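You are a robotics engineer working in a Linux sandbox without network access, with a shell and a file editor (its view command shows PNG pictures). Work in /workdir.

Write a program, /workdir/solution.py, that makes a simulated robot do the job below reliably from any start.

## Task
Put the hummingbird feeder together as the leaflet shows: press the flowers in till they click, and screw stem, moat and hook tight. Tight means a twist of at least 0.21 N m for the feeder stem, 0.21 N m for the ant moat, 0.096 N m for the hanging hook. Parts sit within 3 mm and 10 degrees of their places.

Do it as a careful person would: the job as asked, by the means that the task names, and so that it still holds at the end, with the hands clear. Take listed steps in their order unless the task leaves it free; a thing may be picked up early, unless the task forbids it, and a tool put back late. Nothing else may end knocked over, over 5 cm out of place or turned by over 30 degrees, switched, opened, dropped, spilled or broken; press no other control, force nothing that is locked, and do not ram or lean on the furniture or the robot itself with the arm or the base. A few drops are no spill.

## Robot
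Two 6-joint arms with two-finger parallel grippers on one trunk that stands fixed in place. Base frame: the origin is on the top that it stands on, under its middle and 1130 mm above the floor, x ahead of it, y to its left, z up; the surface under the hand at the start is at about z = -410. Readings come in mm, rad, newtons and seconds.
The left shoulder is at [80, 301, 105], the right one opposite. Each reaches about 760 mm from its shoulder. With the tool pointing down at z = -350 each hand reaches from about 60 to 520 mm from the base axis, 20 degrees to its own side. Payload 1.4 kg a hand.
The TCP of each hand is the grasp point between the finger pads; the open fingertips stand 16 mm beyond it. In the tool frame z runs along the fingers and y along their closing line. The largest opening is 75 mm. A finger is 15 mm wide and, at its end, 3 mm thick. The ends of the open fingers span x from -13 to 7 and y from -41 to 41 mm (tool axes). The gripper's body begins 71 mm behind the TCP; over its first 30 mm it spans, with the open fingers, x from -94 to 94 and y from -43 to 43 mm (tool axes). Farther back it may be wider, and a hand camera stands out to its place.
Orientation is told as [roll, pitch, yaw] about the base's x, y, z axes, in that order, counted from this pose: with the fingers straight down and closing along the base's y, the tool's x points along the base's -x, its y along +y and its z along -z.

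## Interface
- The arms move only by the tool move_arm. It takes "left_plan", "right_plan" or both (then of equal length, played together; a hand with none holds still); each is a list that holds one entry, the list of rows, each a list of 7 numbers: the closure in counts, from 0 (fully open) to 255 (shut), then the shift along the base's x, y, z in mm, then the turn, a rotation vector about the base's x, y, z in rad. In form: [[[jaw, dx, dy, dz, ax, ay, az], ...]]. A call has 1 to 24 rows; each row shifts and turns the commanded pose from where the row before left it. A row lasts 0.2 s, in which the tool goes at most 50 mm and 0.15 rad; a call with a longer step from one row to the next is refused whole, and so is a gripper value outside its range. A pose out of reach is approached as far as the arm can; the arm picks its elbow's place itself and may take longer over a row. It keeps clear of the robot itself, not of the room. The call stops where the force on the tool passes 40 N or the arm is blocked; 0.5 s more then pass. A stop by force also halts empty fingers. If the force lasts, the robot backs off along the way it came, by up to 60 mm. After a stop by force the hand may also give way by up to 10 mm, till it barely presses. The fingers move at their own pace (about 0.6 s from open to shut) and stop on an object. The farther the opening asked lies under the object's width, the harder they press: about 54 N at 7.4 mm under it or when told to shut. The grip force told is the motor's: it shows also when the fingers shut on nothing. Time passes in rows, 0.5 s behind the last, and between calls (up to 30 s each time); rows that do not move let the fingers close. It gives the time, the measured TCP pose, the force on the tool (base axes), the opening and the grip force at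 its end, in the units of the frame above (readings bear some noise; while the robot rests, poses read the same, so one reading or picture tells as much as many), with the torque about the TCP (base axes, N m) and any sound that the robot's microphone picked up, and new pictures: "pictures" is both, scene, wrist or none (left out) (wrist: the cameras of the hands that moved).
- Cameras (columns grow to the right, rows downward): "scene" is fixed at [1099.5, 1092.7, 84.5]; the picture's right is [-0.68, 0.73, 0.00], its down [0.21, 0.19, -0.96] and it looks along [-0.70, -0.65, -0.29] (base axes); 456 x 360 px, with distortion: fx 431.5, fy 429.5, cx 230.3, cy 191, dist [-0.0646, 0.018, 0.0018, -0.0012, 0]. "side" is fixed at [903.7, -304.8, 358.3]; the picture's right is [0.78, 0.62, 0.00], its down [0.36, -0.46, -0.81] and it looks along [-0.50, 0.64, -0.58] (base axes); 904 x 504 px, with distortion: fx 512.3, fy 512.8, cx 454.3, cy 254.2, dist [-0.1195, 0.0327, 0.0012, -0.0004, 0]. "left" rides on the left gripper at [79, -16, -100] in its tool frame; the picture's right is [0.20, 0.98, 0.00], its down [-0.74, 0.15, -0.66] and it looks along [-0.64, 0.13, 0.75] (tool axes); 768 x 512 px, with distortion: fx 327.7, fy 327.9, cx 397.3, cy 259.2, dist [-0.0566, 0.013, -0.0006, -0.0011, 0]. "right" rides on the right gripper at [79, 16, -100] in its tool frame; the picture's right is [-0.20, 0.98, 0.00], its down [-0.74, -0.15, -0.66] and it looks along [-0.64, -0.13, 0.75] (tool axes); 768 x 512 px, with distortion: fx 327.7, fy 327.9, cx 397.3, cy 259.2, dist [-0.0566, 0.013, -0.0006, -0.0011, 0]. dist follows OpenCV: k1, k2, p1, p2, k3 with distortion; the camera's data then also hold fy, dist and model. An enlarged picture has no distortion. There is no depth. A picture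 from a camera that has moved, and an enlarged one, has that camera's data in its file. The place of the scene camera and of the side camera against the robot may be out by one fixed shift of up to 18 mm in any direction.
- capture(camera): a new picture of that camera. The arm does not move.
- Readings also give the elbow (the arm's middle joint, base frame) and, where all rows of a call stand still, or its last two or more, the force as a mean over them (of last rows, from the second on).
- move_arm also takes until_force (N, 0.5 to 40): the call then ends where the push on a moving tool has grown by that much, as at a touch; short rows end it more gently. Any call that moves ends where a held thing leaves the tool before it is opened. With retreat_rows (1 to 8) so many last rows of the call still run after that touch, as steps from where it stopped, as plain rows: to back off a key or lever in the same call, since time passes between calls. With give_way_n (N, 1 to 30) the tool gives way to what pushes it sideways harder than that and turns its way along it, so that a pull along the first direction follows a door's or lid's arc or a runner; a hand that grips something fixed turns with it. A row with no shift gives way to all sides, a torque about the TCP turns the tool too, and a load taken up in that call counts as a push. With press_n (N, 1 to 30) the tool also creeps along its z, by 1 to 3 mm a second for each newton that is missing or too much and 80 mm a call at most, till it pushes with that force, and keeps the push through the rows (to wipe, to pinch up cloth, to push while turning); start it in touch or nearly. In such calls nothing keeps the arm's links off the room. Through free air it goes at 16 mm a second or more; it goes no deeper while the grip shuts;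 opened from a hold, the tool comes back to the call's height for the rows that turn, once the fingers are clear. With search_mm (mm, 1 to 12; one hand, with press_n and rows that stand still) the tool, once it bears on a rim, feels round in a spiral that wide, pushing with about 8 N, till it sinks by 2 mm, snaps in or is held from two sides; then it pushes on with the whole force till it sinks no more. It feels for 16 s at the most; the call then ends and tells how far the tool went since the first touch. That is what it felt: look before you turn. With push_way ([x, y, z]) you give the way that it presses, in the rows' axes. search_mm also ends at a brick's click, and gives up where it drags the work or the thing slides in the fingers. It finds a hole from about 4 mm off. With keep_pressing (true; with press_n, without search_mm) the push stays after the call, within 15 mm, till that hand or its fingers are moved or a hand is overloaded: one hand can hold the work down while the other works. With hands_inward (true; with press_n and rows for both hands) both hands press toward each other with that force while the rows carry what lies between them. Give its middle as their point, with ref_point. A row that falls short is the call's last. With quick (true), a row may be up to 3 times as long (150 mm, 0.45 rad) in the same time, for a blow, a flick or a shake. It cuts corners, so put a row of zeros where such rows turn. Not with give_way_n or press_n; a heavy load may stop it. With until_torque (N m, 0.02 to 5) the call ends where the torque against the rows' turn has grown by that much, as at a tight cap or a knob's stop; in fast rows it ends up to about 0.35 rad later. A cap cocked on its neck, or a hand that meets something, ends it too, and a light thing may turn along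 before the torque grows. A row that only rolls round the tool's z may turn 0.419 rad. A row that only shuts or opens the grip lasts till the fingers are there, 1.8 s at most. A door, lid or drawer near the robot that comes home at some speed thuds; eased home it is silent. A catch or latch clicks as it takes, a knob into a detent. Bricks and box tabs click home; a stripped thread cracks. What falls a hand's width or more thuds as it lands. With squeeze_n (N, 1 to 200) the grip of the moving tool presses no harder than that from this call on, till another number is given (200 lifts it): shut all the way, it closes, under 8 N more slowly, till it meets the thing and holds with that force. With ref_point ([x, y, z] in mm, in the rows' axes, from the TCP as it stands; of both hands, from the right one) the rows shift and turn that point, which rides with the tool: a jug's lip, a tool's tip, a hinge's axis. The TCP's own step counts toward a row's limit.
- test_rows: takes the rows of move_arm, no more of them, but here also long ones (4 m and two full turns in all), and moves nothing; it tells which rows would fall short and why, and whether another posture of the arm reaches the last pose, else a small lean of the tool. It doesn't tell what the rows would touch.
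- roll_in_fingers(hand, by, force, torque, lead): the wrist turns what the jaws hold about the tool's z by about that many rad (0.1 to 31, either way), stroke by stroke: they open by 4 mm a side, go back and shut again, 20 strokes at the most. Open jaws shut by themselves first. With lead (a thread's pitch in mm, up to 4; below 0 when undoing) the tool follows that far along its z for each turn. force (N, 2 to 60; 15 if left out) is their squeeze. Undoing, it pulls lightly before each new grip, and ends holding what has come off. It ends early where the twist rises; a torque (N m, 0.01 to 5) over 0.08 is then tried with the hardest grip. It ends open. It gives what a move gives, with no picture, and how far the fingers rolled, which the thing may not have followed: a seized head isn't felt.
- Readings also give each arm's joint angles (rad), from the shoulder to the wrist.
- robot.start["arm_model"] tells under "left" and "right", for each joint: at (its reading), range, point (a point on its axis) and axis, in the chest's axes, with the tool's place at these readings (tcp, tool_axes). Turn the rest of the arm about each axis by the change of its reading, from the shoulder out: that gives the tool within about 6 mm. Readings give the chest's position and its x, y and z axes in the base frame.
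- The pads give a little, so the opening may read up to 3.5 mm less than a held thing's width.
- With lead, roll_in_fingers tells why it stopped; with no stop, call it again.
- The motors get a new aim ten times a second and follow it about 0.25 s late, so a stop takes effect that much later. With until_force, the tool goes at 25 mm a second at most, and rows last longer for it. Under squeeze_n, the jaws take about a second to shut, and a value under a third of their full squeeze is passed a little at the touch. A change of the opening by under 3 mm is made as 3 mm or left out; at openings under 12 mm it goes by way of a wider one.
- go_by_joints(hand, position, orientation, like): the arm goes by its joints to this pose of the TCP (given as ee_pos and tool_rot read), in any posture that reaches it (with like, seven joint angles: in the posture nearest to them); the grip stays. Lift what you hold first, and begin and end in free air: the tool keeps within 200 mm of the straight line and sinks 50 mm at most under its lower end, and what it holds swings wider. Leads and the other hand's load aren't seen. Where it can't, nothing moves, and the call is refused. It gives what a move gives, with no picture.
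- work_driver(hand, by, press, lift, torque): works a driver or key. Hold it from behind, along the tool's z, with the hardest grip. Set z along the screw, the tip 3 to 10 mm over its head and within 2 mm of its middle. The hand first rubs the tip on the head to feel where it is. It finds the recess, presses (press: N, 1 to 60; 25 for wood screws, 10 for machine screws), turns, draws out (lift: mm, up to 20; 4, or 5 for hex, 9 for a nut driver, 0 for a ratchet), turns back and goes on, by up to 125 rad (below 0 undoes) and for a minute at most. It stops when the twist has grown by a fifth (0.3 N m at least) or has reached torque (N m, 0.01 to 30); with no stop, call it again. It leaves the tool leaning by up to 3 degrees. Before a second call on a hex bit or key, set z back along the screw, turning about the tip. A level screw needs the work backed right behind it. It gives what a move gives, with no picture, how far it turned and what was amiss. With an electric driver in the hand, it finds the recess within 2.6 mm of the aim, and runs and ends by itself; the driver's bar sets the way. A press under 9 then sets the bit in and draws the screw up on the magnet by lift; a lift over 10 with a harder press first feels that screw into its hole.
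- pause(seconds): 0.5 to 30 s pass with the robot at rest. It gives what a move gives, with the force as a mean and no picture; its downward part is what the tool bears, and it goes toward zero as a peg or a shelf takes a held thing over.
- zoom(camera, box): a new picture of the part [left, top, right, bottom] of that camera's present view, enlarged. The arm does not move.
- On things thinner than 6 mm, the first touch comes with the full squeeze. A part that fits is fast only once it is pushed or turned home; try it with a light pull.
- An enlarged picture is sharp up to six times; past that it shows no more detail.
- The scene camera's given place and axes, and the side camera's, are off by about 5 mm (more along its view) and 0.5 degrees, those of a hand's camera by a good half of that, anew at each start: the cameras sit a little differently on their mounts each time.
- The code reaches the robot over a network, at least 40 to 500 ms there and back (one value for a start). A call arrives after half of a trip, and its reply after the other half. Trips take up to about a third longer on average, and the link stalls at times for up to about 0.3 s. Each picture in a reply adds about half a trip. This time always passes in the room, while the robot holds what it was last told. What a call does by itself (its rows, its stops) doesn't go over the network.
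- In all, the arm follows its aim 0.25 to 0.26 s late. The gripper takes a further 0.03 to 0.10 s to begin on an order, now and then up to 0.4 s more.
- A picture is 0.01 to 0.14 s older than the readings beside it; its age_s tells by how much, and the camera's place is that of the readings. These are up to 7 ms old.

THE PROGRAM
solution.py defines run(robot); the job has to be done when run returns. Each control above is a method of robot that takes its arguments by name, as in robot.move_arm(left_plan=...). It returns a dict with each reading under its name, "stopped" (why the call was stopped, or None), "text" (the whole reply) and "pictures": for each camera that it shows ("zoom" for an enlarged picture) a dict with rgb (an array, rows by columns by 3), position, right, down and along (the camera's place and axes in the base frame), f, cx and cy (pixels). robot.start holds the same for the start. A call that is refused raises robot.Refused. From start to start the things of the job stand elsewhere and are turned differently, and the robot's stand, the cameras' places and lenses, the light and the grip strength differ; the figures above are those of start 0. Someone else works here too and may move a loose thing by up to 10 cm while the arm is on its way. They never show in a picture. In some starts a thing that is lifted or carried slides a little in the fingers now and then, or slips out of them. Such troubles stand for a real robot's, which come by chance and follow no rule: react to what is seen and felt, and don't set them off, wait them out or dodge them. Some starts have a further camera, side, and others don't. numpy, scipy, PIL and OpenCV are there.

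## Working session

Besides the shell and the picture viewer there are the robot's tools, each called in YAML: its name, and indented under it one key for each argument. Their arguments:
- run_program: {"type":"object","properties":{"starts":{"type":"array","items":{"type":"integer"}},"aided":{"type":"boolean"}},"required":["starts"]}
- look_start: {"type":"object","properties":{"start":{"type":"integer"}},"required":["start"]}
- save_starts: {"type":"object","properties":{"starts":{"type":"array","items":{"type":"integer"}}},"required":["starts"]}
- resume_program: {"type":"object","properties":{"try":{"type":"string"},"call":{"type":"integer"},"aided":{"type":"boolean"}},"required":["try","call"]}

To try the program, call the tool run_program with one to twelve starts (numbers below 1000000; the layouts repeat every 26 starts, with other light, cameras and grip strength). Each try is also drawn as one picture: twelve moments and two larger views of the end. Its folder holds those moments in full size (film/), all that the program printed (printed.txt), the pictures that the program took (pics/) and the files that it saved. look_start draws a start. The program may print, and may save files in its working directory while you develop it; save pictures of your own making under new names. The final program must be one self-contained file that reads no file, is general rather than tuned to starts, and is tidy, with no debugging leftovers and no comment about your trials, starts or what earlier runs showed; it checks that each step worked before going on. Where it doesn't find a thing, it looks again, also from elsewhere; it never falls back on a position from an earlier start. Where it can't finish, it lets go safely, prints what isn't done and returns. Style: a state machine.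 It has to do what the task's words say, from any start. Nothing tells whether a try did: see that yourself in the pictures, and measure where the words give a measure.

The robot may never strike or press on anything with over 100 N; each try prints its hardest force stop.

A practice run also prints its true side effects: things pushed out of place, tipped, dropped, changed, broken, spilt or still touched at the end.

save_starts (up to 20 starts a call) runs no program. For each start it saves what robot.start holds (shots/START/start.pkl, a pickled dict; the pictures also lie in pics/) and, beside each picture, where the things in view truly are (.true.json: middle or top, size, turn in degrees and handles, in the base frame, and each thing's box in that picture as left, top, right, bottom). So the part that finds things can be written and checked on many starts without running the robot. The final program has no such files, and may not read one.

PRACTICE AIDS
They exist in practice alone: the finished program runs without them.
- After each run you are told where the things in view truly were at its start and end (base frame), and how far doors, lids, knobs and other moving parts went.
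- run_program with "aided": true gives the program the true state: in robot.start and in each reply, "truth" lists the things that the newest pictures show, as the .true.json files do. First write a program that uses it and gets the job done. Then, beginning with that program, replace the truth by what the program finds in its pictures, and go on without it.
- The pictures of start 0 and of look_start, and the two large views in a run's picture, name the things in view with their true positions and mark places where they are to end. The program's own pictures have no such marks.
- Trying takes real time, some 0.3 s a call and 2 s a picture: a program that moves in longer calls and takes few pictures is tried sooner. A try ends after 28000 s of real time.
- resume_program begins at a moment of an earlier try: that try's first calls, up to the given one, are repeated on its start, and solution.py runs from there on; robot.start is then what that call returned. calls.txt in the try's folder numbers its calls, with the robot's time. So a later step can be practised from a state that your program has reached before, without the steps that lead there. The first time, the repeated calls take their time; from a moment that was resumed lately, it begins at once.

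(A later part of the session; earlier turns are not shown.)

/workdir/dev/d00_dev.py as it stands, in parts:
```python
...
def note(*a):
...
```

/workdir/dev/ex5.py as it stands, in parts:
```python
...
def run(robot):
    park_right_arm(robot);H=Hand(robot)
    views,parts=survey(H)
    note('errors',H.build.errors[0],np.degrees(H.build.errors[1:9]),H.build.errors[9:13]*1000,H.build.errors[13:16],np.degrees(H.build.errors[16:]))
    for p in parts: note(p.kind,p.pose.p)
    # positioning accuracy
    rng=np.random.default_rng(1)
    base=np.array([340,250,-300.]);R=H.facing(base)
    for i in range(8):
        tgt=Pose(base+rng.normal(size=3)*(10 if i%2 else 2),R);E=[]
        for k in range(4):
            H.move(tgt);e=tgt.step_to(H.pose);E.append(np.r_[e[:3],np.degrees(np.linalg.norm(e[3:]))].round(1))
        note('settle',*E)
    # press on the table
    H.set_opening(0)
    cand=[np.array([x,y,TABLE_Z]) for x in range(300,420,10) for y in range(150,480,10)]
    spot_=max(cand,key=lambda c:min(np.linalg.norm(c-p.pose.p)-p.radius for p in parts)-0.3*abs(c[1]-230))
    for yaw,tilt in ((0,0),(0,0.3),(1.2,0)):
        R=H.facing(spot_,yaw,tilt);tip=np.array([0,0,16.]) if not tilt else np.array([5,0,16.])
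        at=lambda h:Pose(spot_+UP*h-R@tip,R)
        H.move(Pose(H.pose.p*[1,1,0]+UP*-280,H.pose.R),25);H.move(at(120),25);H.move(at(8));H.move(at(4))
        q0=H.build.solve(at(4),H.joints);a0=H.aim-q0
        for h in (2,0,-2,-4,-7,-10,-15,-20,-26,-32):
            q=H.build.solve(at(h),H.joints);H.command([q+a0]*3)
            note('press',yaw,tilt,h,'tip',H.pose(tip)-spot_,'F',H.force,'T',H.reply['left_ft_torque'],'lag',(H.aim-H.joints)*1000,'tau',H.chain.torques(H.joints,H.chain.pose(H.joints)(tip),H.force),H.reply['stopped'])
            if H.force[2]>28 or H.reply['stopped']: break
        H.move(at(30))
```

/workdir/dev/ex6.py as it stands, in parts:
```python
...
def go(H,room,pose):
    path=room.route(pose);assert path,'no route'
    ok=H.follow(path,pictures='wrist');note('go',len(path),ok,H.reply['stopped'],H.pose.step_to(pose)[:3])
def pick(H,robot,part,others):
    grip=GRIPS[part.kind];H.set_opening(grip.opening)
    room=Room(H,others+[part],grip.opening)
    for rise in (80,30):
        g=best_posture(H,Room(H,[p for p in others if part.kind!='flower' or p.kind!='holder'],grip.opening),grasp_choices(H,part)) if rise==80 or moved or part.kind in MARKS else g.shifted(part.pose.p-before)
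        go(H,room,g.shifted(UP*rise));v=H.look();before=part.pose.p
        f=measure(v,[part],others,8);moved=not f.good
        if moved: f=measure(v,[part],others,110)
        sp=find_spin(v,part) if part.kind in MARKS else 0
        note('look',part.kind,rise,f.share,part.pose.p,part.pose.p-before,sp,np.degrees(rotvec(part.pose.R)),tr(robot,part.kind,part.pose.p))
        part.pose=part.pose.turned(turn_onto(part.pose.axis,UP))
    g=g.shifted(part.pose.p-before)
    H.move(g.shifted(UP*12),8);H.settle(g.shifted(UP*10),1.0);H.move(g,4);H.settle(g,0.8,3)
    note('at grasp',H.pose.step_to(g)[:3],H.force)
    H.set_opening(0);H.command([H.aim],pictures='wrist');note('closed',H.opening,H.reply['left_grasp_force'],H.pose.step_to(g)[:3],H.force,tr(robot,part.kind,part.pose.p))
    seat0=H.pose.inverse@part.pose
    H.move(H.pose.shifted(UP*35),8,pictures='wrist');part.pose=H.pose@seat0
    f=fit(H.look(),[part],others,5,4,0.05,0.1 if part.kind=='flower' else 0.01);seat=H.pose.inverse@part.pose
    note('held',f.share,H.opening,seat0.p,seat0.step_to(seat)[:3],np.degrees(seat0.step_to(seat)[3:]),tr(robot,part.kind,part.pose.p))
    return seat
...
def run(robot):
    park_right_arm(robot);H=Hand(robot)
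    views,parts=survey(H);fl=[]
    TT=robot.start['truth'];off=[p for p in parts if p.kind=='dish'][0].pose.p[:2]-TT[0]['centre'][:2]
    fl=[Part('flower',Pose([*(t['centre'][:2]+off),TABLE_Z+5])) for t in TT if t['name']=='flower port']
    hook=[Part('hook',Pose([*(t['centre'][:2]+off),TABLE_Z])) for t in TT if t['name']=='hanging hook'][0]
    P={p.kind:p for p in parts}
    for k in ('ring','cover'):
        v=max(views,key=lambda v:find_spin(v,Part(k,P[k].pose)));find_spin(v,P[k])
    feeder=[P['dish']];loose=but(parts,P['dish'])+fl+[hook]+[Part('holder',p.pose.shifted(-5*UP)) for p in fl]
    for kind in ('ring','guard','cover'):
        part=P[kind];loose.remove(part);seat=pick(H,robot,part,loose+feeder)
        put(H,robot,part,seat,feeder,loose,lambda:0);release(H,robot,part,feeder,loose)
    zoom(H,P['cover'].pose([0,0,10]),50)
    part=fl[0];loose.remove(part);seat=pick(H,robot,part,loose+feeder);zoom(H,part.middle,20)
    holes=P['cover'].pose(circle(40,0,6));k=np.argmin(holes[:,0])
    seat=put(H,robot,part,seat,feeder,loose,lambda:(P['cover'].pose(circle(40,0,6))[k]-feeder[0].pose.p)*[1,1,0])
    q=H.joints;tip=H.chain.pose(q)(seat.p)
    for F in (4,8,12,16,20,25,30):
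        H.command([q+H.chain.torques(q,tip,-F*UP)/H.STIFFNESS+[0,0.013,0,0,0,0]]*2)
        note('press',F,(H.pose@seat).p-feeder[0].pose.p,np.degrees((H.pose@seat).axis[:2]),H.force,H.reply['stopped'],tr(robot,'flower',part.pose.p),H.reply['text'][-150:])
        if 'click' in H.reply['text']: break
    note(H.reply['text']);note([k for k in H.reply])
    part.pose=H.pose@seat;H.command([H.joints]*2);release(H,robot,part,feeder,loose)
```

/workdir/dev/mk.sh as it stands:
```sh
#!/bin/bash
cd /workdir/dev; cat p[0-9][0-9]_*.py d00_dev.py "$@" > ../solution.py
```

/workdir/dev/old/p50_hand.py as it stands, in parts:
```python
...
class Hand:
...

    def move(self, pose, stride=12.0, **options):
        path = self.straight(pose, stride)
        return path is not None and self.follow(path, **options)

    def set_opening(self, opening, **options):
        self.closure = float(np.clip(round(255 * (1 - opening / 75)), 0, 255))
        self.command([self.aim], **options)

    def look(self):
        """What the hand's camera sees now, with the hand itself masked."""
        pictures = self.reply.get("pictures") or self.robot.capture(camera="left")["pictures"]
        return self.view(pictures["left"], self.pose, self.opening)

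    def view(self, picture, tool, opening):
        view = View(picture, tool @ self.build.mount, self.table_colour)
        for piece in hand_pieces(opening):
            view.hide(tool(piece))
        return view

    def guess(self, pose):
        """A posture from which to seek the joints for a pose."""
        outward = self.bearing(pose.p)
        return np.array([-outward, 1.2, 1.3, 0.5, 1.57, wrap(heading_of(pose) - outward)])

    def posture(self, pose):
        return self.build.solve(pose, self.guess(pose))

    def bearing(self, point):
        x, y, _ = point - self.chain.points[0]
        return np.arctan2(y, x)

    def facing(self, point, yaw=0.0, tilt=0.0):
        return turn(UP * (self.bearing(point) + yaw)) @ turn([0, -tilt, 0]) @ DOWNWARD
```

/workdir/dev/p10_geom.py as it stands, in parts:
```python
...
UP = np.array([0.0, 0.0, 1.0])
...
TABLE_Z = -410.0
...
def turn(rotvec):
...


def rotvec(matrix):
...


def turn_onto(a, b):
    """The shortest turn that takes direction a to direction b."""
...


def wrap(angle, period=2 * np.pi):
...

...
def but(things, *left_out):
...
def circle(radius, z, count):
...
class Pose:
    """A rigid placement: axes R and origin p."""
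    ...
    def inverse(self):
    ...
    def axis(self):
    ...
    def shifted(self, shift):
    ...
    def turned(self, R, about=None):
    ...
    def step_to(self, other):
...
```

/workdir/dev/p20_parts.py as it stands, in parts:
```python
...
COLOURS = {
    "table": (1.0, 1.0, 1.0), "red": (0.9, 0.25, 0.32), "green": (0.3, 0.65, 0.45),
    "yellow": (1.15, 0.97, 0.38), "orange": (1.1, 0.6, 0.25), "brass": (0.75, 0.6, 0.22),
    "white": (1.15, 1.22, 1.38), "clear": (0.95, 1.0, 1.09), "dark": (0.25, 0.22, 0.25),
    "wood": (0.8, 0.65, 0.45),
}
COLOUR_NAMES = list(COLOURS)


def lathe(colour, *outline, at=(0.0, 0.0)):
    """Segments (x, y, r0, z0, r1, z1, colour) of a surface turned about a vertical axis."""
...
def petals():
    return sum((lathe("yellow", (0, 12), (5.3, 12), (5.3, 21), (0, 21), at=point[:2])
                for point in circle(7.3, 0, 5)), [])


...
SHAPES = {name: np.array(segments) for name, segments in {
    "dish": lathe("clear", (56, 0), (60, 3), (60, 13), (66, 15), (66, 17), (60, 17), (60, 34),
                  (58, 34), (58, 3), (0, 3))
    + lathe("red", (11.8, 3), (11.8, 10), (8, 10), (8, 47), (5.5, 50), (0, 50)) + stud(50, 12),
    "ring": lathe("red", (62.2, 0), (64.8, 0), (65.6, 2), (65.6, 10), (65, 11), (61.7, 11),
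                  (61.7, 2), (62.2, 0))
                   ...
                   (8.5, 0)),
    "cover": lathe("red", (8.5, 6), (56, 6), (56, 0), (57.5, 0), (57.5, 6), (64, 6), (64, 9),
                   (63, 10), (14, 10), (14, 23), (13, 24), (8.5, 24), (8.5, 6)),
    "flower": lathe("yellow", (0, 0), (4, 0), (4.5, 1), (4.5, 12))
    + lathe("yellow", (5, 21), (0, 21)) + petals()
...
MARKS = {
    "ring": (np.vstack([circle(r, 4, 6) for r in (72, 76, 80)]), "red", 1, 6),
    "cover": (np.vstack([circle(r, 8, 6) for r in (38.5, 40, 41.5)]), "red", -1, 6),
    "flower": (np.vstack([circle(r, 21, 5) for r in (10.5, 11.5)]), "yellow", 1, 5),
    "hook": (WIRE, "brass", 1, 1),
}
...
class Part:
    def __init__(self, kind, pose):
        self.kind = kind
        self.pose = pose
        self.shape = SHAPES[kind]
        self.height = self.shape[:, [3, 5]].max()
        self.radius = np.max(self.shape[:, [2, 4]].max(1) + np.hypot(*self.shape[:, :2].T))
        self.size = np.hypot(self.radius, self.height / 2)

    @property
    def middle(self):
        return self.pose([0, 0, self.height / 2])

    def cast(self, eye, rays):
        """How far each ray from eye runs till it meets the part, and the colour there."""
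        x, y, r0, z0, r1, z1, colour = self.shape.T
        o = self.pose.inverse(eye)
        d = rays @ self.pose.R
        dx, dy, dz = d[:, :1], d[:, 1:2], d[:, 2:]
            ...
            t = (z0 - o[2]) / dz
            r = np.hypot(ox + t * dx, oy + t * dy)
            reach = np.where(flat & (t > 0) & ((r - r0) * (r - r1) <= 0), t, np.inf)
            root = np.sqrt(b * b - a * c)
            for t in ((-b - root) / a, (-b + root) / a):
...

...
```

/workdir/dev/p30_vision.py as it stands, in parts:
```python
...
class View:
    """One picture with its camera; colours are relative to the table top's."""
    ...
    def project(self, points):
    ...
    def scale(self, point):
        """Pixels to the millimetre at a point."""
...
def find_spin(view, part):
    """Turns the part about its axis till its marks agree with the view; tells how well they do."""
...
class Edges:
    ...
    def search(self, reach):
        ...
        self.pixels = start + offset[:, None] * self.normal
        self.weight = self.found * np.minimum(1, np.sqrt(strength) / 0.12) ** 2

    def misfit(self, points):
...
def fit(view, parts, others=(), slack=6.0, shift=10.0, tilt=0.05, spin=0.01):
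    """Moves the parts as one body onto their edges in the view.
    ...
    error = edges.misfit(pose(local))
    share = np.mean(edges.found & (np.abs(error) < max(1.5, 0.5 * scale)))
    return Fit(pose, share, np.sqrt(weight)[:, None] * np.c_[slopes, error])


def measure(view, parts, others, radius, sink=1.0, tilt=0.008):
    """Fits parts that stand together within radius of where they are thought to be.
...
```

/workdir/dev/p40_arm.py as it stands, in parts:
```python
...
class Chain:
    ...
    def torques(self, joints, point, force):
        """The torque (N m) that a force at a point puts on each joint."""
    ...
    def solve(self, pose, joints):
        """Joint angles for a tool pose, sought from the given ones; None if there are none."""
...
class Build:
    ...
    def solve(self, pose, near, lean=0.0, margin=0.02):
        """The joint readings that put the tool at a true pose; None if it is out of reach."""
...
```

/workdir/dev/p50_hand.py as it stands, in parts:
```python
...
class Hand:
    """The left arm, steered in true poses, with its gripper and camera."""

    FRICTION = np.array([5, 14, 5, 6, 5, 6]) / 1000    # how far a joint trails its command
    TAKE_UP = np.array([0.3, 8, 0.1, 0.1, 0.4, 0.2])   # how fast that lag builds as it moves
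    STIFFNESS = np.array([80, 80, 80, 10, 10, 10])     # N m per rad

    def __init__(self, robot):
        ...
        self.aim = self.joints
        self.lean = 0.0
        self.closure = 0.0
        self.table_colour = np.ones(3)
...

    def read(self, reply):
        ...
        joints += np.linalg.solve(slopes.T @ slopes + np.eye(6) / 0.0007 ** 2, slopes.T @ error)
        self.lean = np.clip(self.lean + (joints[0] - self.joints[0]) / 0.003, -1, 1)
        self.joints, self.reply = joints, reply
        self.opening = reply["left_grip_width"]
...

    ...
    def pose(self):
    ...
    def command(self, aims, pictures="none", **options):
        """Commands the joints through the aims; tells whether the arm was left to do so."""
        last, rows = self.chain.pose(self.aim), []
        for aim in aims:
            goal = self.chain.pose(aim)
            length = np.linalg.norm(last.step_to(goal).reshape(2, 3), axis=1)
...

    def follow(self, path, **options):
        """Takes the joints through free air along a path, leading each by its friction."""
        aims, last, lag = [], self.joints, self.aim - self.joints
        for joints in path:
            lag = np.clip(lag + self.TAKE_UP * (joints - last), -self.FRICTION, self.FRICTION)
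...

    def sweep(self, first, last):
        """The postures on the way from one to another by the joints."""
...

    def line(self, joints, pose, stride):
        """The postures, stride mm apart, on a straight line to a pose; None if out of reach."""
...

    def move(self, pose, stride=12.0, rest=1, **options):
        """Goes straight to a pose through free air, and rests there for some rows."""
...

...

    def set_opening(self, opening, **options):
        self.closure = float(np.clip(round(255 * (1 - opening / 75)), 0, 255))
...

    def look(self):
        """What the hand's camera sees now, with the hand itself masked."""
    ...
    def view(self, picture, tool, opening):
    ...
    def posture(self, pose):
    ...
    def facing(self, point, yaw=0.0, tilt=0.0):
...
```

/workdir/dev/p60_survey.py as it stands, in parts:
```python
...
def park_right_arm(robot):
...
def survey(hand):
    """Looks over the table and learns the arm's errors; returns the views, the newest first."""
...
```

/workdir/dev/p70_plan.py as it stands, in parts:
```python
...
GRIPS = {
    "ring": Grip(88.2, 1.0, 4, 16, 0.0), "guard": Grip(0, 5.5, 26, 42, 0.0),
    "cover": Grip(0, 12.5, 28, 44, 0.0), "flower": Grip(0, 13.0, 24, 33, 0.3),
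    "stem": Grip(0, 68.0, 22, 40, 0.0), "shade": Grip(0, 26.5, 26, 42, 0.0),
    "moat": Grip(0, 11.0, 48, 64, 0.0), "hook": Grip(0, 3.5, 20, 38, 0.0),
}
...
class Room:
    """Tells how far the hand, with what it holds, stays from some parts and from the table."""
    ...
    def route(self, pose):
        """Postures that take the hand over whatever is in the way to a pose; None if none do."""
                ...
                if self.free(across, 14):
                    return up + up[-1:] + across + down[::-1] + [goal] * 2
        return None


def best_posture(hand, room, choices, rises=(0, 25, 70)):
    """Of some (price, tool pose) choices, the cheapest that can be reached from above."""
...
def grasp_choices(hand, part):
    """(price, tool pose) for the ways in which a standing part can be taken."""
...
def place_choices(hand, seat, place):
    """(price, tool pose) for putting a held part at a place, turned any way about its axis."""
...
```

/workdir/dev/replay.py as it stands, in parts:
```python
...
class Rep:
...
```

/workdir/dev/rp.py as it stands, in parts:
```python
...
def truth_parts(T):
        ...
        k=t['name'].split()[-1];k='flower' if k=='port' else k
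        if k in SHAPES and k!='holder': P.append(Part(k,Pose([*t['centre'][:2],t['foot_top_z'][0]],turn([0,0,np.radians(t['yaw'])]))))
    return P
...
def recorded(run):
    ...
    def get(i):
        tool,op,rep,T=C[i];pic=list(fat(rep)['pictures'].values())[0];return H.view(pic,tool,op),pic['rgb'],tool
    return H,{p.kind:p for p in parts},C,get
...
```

View /workdir/pics/s1.png

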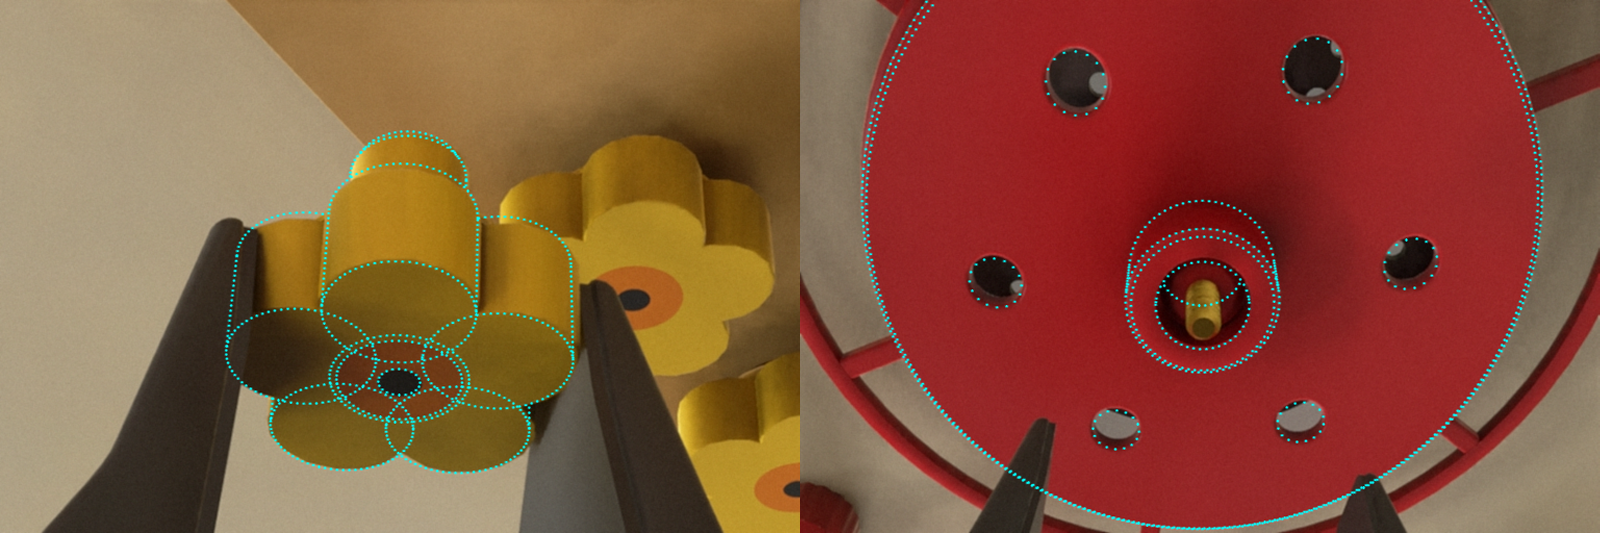

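```bash
cd /workdir/dev
python - <<'E'
s=open('p20_parts.py').read()
s=s.replace('''    return sum((lathe("yellow", (0, 12), (5.3, 12), (5.3, 21), (0, 21), at=point[:2])
                for point in circle(7.3, 0, 5)), [])
''','''    return sum((lathe("yellow", (0, 12.8), (5.3, 12.8), (5.3, 21), (0, 21), at=point[:2])
                for point in circle(7.3, 0, 5)), [])


def ports():
    return sum((lathe("red", (4.8, 7), (4.8, 9.4), (5.4, 10), at=point[:2]) for point in PORTS), [])
''')
s=s.replace('''COLOUR_NAMES = list(COLOURS)
''','''COLOUR_NAMES = list(COLOURS)
PORTS = circle(40, 10, 6)                  # the mouths of the cover's holes
''')
s=s.replace('''    "cover": lathe("red", (8.5, 6), (56, 6), (56, 0), (57.5, 0), (57.5, 6), (64, 6), (64, 9),
                   (63, 10), (14, 10), (14, 23), (13, 24), (8.5, 24), (8.5, 6)),''','''    "cover": lathe("red", (8.5, 7), (56, 7), (56, 0), (57.5, 0), (57.5, 6), (64, 6), (64, 9),
                   (63, 10), (14, 10), (14, 23), (13, 24), (8.5, 24), (8.5, 7)) + ports(),''')
s=s.replace("(4.5, 1), (4.5, 12))","(4.5, 1), (4.5, 12.8))")
s=s.replace('''            r = np.hypot(ox + t * dx, oy + t * dy)
            reach = np.where(flat & (t > 0) & ((r - r0) * (r - r1) <= 0), t, np.inf)
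''','''            where = ox + t * dx + 1j * (oy + t * dy)
            hit = flat & (t > 0) & ((np.abs(where) - r0) * (np.abs(where) - r1) <= 0)
            if self.kind == "cover":
                folded = np.abs(where) * np.exp(1j * wrap(np.angle(where), np.pi / 3))
                hit &= np.abs(folded - PORTS[0, 0]) > np.where(z0 < 10, 4.8, 5.4)
            reach = np.where(hit, t, np.inf)
''')
open('p20_parts.py','w').write(s)
s=open('p30_vision.py').read()
s=s.replace('''        self.weight = self.found * np.minimum(1, np.sqrt(strength) / 0.12) ** 2
''','''        self.weight = self.found * np.minimum(1, strength / 0.12 ** 2)
        self.plainness = np.minimum(1, strength / 0.04 ** 2) ** 2
''')
s=s.replace("share = np.mean(edges.found & (np.abs(error) < max(1.5, 0.5 * scale)))","share = np.average(edges.found & (np.abs(error) < max(1.5, 0.5 * scale)), weights=edges.plainness)")
open('p30_vision.py','w').write(s)

s=open('p50_hand.py').read()
a=s.index('    FRICTION');b=s.index('    STIFFNESS')
s=s[:a]+'''    LEAD = np.array([0, 12, -5, -7, 0, 0]) / 1000      # how far the joints trail on the way down
    SWAY = np.array([16, 0, 0, 0, 16, 0]) / 1000       # frees the joints that stand idle then
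'''+s[b:]
s=s.replace("        self.lean = 0.0\n","        self.lead = self.LEAD\n        self.lean = 0.0\n")
s=s.replace("        self.lean = np.clip(self.lean + (joints[0] - self.joints[0]) / 0.003, -1, 1)\n","")
s=s.replace('''        last, rows = self.chain.pose(self.aim), []
        for aim in aims:
''','''        last, rows, swivel = self.chain.pose(self.aim), [], self.joints[0]
        for aim in aims:
            if abs(aim[0] - swivel) > 0.008:
                self.lean, swivel = np.sign(aim[0] - swivel), aim[0]
''')
a=s.index('    def follow(');b=s.index('    def sweep')
s=s[:a]+'''    def follow(self, path, **options):
        return self.command([joints + self.lead for joints in path], **options)

'''+s[b:]
a=s.index('    def move(');b=s.index('    def set_opening')
s=s[:a]+'''    def move(self, pose, stride=12.0, **options):
        """Goes straight to a pose."""
        path = self.line(self.aim - self.lead, pose, stride)
        return path is not None and self.follow(path + path[-1:], **options)

    def off(self, pose):
        """How far the tool is from a pose, in mm; height and turn count less."""
        return np.linalg.norm(self.pose.step_to(pose) * [1, 1, 0.4, 30, 30, 15])

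    def come_down(self, pose, rise=9.0, **options):
        """Comes down onto a pose in free air, always alike, and learns how the joints trail."""
        top = self.line(self.aim - self.lead, pose.shifted(UP * rise), 10)
        down = top and self.line(top[-1], pose, 3)
        if down and self.follow(top + [top[-1] + self.SWAY, top[-1]] + down + down[-1:], **options):
            lag = self.aim - self.joints
            note("  down", self.pose.step_to(pose)[:3], lag * 1000)
            if np.abs(lag - self.LEAD).max() < 0.025:
                self.lead = self.lead + 0.6 * (lag - self.lead)

    def settle(self, pose, tolerance=0.5, tries=4, **options):
        for _ in range(tries):
            if self.off(pose) > tolerance:
                self.come_down(pose, **options)

    def bearing_down(self, joints, point, force):
        """The command that keeps the joints where they are while a point of the tool presses."""
        return joints + self.chain.torques(joints, self.chain.pose(joints)(point), -force * UP
                                           ) / self.STIFFNESS

    def relax(self):
        self.command([self.joints] * 2)

'''+s[b:]
open('p50_hand.py','w').write(s)
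s=open('p70_plan.py').read()
s=s.replace("return up + up[-1:] + across + down[::-1] + [goal] * 2","return up + up[-1:] + across + down[::-1] + [goal]")
open('p70_plan.py','w').write(s)
E
python - <<'E'
from rp import *
r=Rep('10_0');H=Hand(r);pt=np.array([300,300,-350.]);q=H.posture(Pose(pt,H.facing(pt)))
for j in (0,4): d=np.zeros(6);d[j]=0.016;print(H.chain.pose(q).step_to(H.chain.pose(q+d)))
E
cat > ex8.py <<'E'
SEATS = {"ring": (34, 18), "guard": (50, 10), "cover": (44, 28), "flower": (38, 26), "stem": (62, 52), "shade": (125,103), "moat": (149,137), "hook": (176,166)}
def tr(robot,kind,near):
    T=[t for t in robot.truth if t['name'].split()[-1]==('port' if kind=='flower' else kind)]
    if not T: return None
    t=min(T,key=lambda t:np.linalg.norm(np.array(t['centre'][:2])-near[:2]));return "T(%d %d z%d..%d y%d t%d)"%(*t['centre'][:2],*[z+410 for z in t['foot_top_z']],t['yaw'],t['tilt'])
def extra(H):
    return [l for l in H.reply['text'].split('\n') if not l.startswith(('t:','left','right','chest','truth'))]
def zoom(H,point,half):
    v=View(H.robot.start['pictures']['left'],H.pose@H.build.mount,H.table_colour)
    c=v.project(point);h=min(250,max(43,half*v.scale(point)));c=np.clip(c,[1.5*h,h],[768-1.5*h,512-h])
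    pic=H.robot.zoom(camera='left',box=[int(x) for x in (c[0]-1.5*h,c[1]-h,c[0]+1.5*h,c[1]+h)])['pictures']['zoom']
    return H.view(pic,H.pose,H.opening)
def go(H,room,pose,**k):
    path=room.route(pose.shifted(UP*9));assert path,'no route'
    ok=H.follow(path);H.come_down(pose,**k);note('go',len(path),ok,H.reply['stopped'],H.pose.step_to(pose)[:3])
def pick(H,robot,part,others):
    grip=GRIPS[part.kind];H.set_opening(grip.opening)
    room=Room(H,others+[part],grip.opening)
    for rise in (80,25):
        g=best_posture(H,Room(H,[p for p in others if part.kind!='flower' or p.kind!='holder'],grip.opening),grasp_choices(H,part)) if rise==80 or moved or part.kind in MARKS else g.shifted(part.pose.p-before)
        go(H,room,g.shifted(UP*rise),pictures='wrist');v=H.look();before=part.pose.p
        f=measure(v,[part],others,8);moved=not f.good
        if moved: f=measure(v,[part],others,110)
        if part.kind=='hook': v=zoom(H,part.middle,40)
        sp=find_spin(v,part) if part.kind in MARKS else 0
        note('look',part.kind,rise,f.share,part.pose.p,part.pose.p-before,sp,np.degrees(rotvec(part.pose.R)),tr(robot,part.kind,part.pose.p))
        part.pose=part.pose.turned(turn_onto(part.pose.axis,UP))
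    g=g.shifted(part.pose.p-before)
    H.settle(g.shifted(UP*12),1.0);H.move(g,4)
    note('at grasp',H.pose.step_to(g)[:3],H.force,'tilt',np.degrees(np.arcsin(-g.R[2,0])))
    H.set_opening(0);note('closed',H.opening,H.reply['left_grasp_force'],H.pose.step_to(g)[:3],H.force,tr(robot,part.kind,part.pose.p))
    seat0=H.pose.inverse@part.pose
    H.move(H.pose.shifted(UP*40),8,pictures='wrist');part.pose=H.pose@seat0
    f=fit(H.look(),[part],others,5,4,0.05,0.1 if part.kind in('flower','cover') else 0.01);seat=H.pose.inverse@part.pose
    note('held',f.share,H.opening,seat0.p,seat0.step_to(seat)[:3],np.degrees(seat0.step_to(seat)[3:]),tr(robot,part.kind,part.pose.p))
    if part.kind!='ring':
        f=fit(zoom(H,part.middle,part.size),[part],others,1.5,3,0.03,0.1 if part.kind in('flower','cover') else 0.01);seat=H.pose.inverse@part.pose
        note('heldz',f.share,seat0.step_to(seat)[:3],np.degrees(seat0.step_to(seat)[3:]))
    return seat
def put(H,robot,part,seat,feeder,loose,mouth):
    entry,home=SEATS[part.kind];top=max(p.pose.p[2]+p.height for p in feeder)-TABLE_Z
    place=lambda h:Pose(mouth()+UP*(h-entry))
    t=best_posture(H,Room(H,loose+[p for p in feeder if p.kind!='cover' or part.kind!='flower'],GRIPS[part.kind].width+8),place_choices(H,seat,place(home)))
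    R=(t@seat).R
    tool=lambda h:Pose(place(h).p,R)@seat.inverse
    high=entry+20 if part.kind=='flower' else top+25
    go(H,Room(H,loose+feeder,H.opening,Part(part.kind,seat)),tool(high),pictures='wrist')
    def see(h):
        part.pose=H.pose@seat;v=H.look();b=feeder[0].pose
        f=fit(v,feeder,loose+[part],4,np.array([2,2,1]),0.004,0.05 if len(feeder)>3 else 0.001);d=b.step_to(feeder[0].pose)
        q=Part(part.kind,part.pose);f2=fit(v,[q],loose+feeder,2,1,0.02,0.1 if part.kind=='flower' else 0.01)
        note('see',h,f.share,d[:3],np.degrees(d[3:]),'held',f2.share,q.pose.p-part.pose.p,'rel',part.pose.p-mouth(),np.degrees(part.pose.axis[:2]),tr(robot,part.kind,part.pose.p),tr(robot,'dish',b.p))
    see(high);H.come_down(tool(entry+4),pictures='wrist');see(entry+4)
    for attempt in range(5):
        H.settle(tool(entry+3))
        H.move(tool(entry-4),2);rel=(H.pose@seat).p-mouth();note('enter',rel,np.degrees((H.pose@seat).axis[:2]),H.force,extra(H),tr(robot,part.kind,part.pose.p))
        if part.kind in('flower','stem','moat','hook'): see(0);zoom(H,part.pose.p,25)
        if rel[2]<-2 or part.kind in ('stem','moat','hook'): break
        H.relax();H.come_down(tool(entry+3))
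    if part.kind not in ('stem','moat','hook'):
        for h in [*np.arange(entry-12,home,-12),home-2]:
            H.move(tool(h),3);note('down',h,(H.pose@seat).p-place(0).p,H.force,extra(H),tr(robot,part.kind,part.pose.p))
            if (H.pose@seat).p[2]-place(h).p[2]>3.5: break
    part.pose=H.pose@seat
    return seat
def release(H,robot,part,feeder,loose):
    H.relax();H.set_opening(GRIPS[part.kind].opening);H.move(H.pose.shifted(UP*60),10,pictures='wrist');v=H.look()
    if len(feeder)<4:
        for p in feeder+[part]:
            f=fit(v,[p],loose+but(feeder+[part],p),3,np.array([2,2,1]),0.005,0.05 if p.kind=='cover' else 0.001);note('  sep',p.kind,f.share,p.pose.p-[*feeder[0].pose.p[:2],TABLE_Z],tr(robot,p.kind,p.pose.p))
    else:
        f=fit(v,feeder,loose+[part],4,np.array([2,2,1]),0.004,0.05)
        f=fit(v,[part],loose+feeder,4,3,0.03,0.1 if part.kind=='flower' else 0.01)
    sp=find_spin(v,part) if part.kind in MARKS else 0
    note('placed',f.share,part.pose.p-feeder[0].pose.p,np.degrees(rotvec(part.pose.R)),sp,tr(robot,part.kind,part.pose.p),tr(robot,'dish',part.pose.p))
    feeder.append(part)
def screw(H,robot,part,seat,feeder,loose,strokes=8):
    for stroke in range(strokes):
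        part.pose=H.pose@seat;c=part.pose.p;start=H.pose;q=H.joints;done=False
        span=q[5]+1.9 if SGN<0 else 1.9-q[5];a=0
        while a<span-0.05 and not done:
            aims=[]
            for k in range(8):
                a=min(a+0.08,span);q2=H.build.solve(start.turned(turn(-UP*a),c).shifted(-UP*a/6.28),q,0,0.02)
                if q2 is None: a=span;break
                q=q2;aims.append(H.bearing_down(q,seat.p,10))
            if not aims: break
            done=not H.command(aims,until_torque=0.15)
            note('screw',stroke,a,(H.pose@seat).p-feeder[0].pose.p,np.degrees((H.pose@seat).axis[:2]),H.force,H.reply['left_ft_torque'],(H.aim-H.joints)[5]*1000,extra(H),tr(robot,part.kind,c),tr(robot,'dish',c))
        part.pose=H.pose@seat
        if done: return seat
        H.relax();H.set_opening(GRIPS[part.kind].opening);start=H.pose;c=part.pose.p;q=H.joints;path=[]
        for a in np.arange(0.14,3.8,0.14):
            q2=H.build.solve(start.turned(turn(UP*a),c),q,0,0.15)
            if q2 is None: break
            q=q2;path.append(q);g=start.turned(turn(UP*a),c)
        H.follow(path);H.come_down(g,pictures='wrist');v=H.look();note('regrip',H.pose.step_to(g)[:3],tr(robot,part.kind,c),tr(robot,'dish',c))
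        H.set_opening(0);seat=H.pose.inverse@part.pose
    return seat
@spied
def run(robot):
    global SGN
    park_right_arm(robot);H=Hand(robot)
    views,parts=survey(H);q=H.joints;SGN=np.sign(H.build.solve(H.pose.turned(turn(-UP*0.1)),q)[5]-q[5]);note('SGN',SGN)
    TT=robot.start['truth'];off=[p for p in parts if p.kind=='dish'][0].pose.p[:2]-TT[0]['centre'][:2]
    fl=[Part('flower',Pose([*(t['centre'][:2]+off),TABLE_Z+5])) for t in TT if t['name']=='flower port']
    hook=[Part('hook',Pose([*(t['centre'][:2]+off),TABLE_Z])) for t in TT if t['name']=='hanging hook'][0]
    P={p.kind:p for p in parts}
    for k in ('ring','cover'):
        v=max(views,key=lambda v:find_spin(v,Part(k,P[k].pose)));find_spin(v,P[k])
    feeder=[P['dish']];loose=but(parts,P['dish'])+fl+[hook]+[Part('holder',p.pose.shifted(-5*UP)) for p in fl]
    for kind in ('ring','guard','cover'):
        part=P[kind];loose.remove(part);seat=pick(H,robot,part,loose+feeder)
        put(H,robot,part,seat,feeder,loose,lambda:feeder[0].pose.p+UP*SEATS[kind][0]);release(H,robot,part,feeder,loose)
    for k in range(2):
        part=fl[k];loose.remove(part);seat=pick(H,robot,part,loose+feeder)
        seat=put(H,robot,part,seat,feeder,loose,lambda:P['cover'].pose(PORTS[2*k]))
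        q=H.joints
        for F in (4,8,12,16,20,25,30):
            H.command([H.bearing_down(q,seat.p,F)+H.lead]*2)
            note('press',F,(H.pose@seat).p-P['cover'].pose(PORTS[2*k]),np.degrees((H.pose@seat).axis[:2]),H.force,tr(robot,'flower',part.pose.p),extra(H))
            if 'click' in H.reply['text']: break
        part.pose=H.pose@seat;release(H,robot,part,feeder,loose)
    part=P['stem'];loose.remove(part);seat=pick(H,robot,part,loose+feeder)
    put(H,robot,part,seat,feeder,loose,lambda:feeder[0].pose.p+UP*62);seat=screw(H,robot,part,seat,feeder,loose);release(H,robot,part,feeder,loose)
E
./mk.sh ex8.py; python replay.py 13_0 | tail -3
```

```text
[-0.03 -3.85  0.   -0.    0.   -0.02]
[ 0.    2.66  0.02  0.02 -0.    0.  ]
[46] survey [1, 1, 4, 3, 3, 5, 2, 3, 4, 4, 6, 5, 5, 4, 1] 12 0.83
[46] SGN -1.00
diverged at 49: move_arm vs move_arm
```

```bash
cd /workdir/dev
python - <<'E'
s=open('p20_parts.py').read()
s=s.replace('''def ports():
    return sum((lathe("red", (4.8, 7), (4.8, 9.4), (5.4, 10), at=point[:2]) for point in PORTS), [])


''','')
s=s.replace("(8.5, 7)) + ports(),","(8.5, 7)),")
s=s.replace('''            if self.kind == "cover":
''','''            if self.ported:
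''')
s=s.replace('''        self.size = np.hypot(self.radius, self.height / 2)
''','''        self.size = np.hypot(self.radius, self.height / 2)
        self.ported = False

    def show_ports(self):
        """Adds the holes to the cover's shape, once it is known how the cover is turned."""
        walls = [lathe("red", (4.8, 7), (4.8, 9.4), (5.4, 10), at=point[:2]) for point in PORTS]
        self.shape, self.ported = np.vstack([SHAPES[self.kind], *walls]), True
''')
open('p20_parts.py','w').write(s)
s=open('ex8.py').read()
s=s.replace("    g=g.shifted(part.pose.p-before)\n","    g=g.shifted(part.pose.p-before)\n    if part.kind=='cover': part.show_ports()\n")
s=s.replace("q=Part(part.kind,part.pose);","q=copy.copy(part);")
open('ex8.py','w').write(s)
E
./mk.sh ex8.py; python replay.py 13_0 | tail -3
```

```text
[46] survey [1, 2, 4, 4, 4, 6, 2, 3, 4, 5, 6, 5, 6, 5, 2] 12 0.84
[46] SGN -1.00
diverged at 49: move_arm vs move_arm
```

run_program:
  starts: [0]
  aided: true

```text
start 0: the program ran to its end; ended at 578 s after 297 calls; force stops 0; side effects: none; picture: runs/015_start0/film.png
truly, at the start (base frame, mm): nectar dish middle [343.0, 367.0, -379.0], turned 89.0 degrees; perch ring middle [258.0, 118.0, -404.0], turned 116.0 degrees; insect guard middle [495.0, 176.0, -402.0], turned 92.0 degrees; feeder cover middle [308.0, 529.0, -398.0], turned 86.0 degrees; sun shade middle [368.0, 720.0, -393.0], turned 60.0 degrees; flower port middle [476.0, 516.0, -394.0], turned 97.0 degrees; flower port middle [471.0, 552.0, -394.0], turned 97.0 degrees; flower port middle [466.0, 587.0, -394.0], turned 97.0 degrees; flower port middle [436.0, 511.0, -394.0], turned 97.0 degrees; flower port middle [431.0, 546.0, -394.0], turned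 97.0 degrees; flower port middle [427.0, 582.0, -394.0], turned 97.0 degrees; feeder stem middle [470.0, 305.0, -361.0], turned 86.0 degrees; ant moat middle [458.0, 17.0, -390.0], turned 87.0 degrees; hanging hook middle [521.0, 389.0, -381.0], turned 82.0 degrees
truly, at the end (base frame, mm): nectar dish middle [338.0, 367.0, -379.0], turned 89.0 degrees; perch ring middle [339.0, 367.0, -386.0], turned 167.0 degrees; insect guard middle [338.0, 367.0, -392.0], turned 122.0 degrees; feeder cover middle [338.0, 367.0, -370.0], turned 58.0 degrees; sun shade middle [368.0, 720.0, -393.0], turned 60.0 degrees; flower port middle [378.0, 365.0, -370.0], turned 60.0 degrees; flower port middle [320.0, 402.0, -370.0], turned 75.0 degrees; flower port middle [457.0, 575.0, -394.0], turned 86.0 degrees; flower port middle [413.0, 506.0, -394.0], turned 86.0 degrees; flower port middle [415.0, 542.0, -394.0], turned 86.0 degrees; flower port middle [417.0, 578.0, -394.0], turned 86.0 degrees; feeder stem middle [395.0, 459.0, -389.0], turned -18.0 degrees; ant moat middle [458.0, 17.0, -390.0], turned 87.0 degrees; hanging hook middle [521.0, 389.0, -381.0], turned 82.0 degrees; leaflet middle [101.0, 489.0, -277.0], turned 87.0 degrees; flower holder middle [435.0, 541.0, -403.0], turned 86.0 degrees
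```

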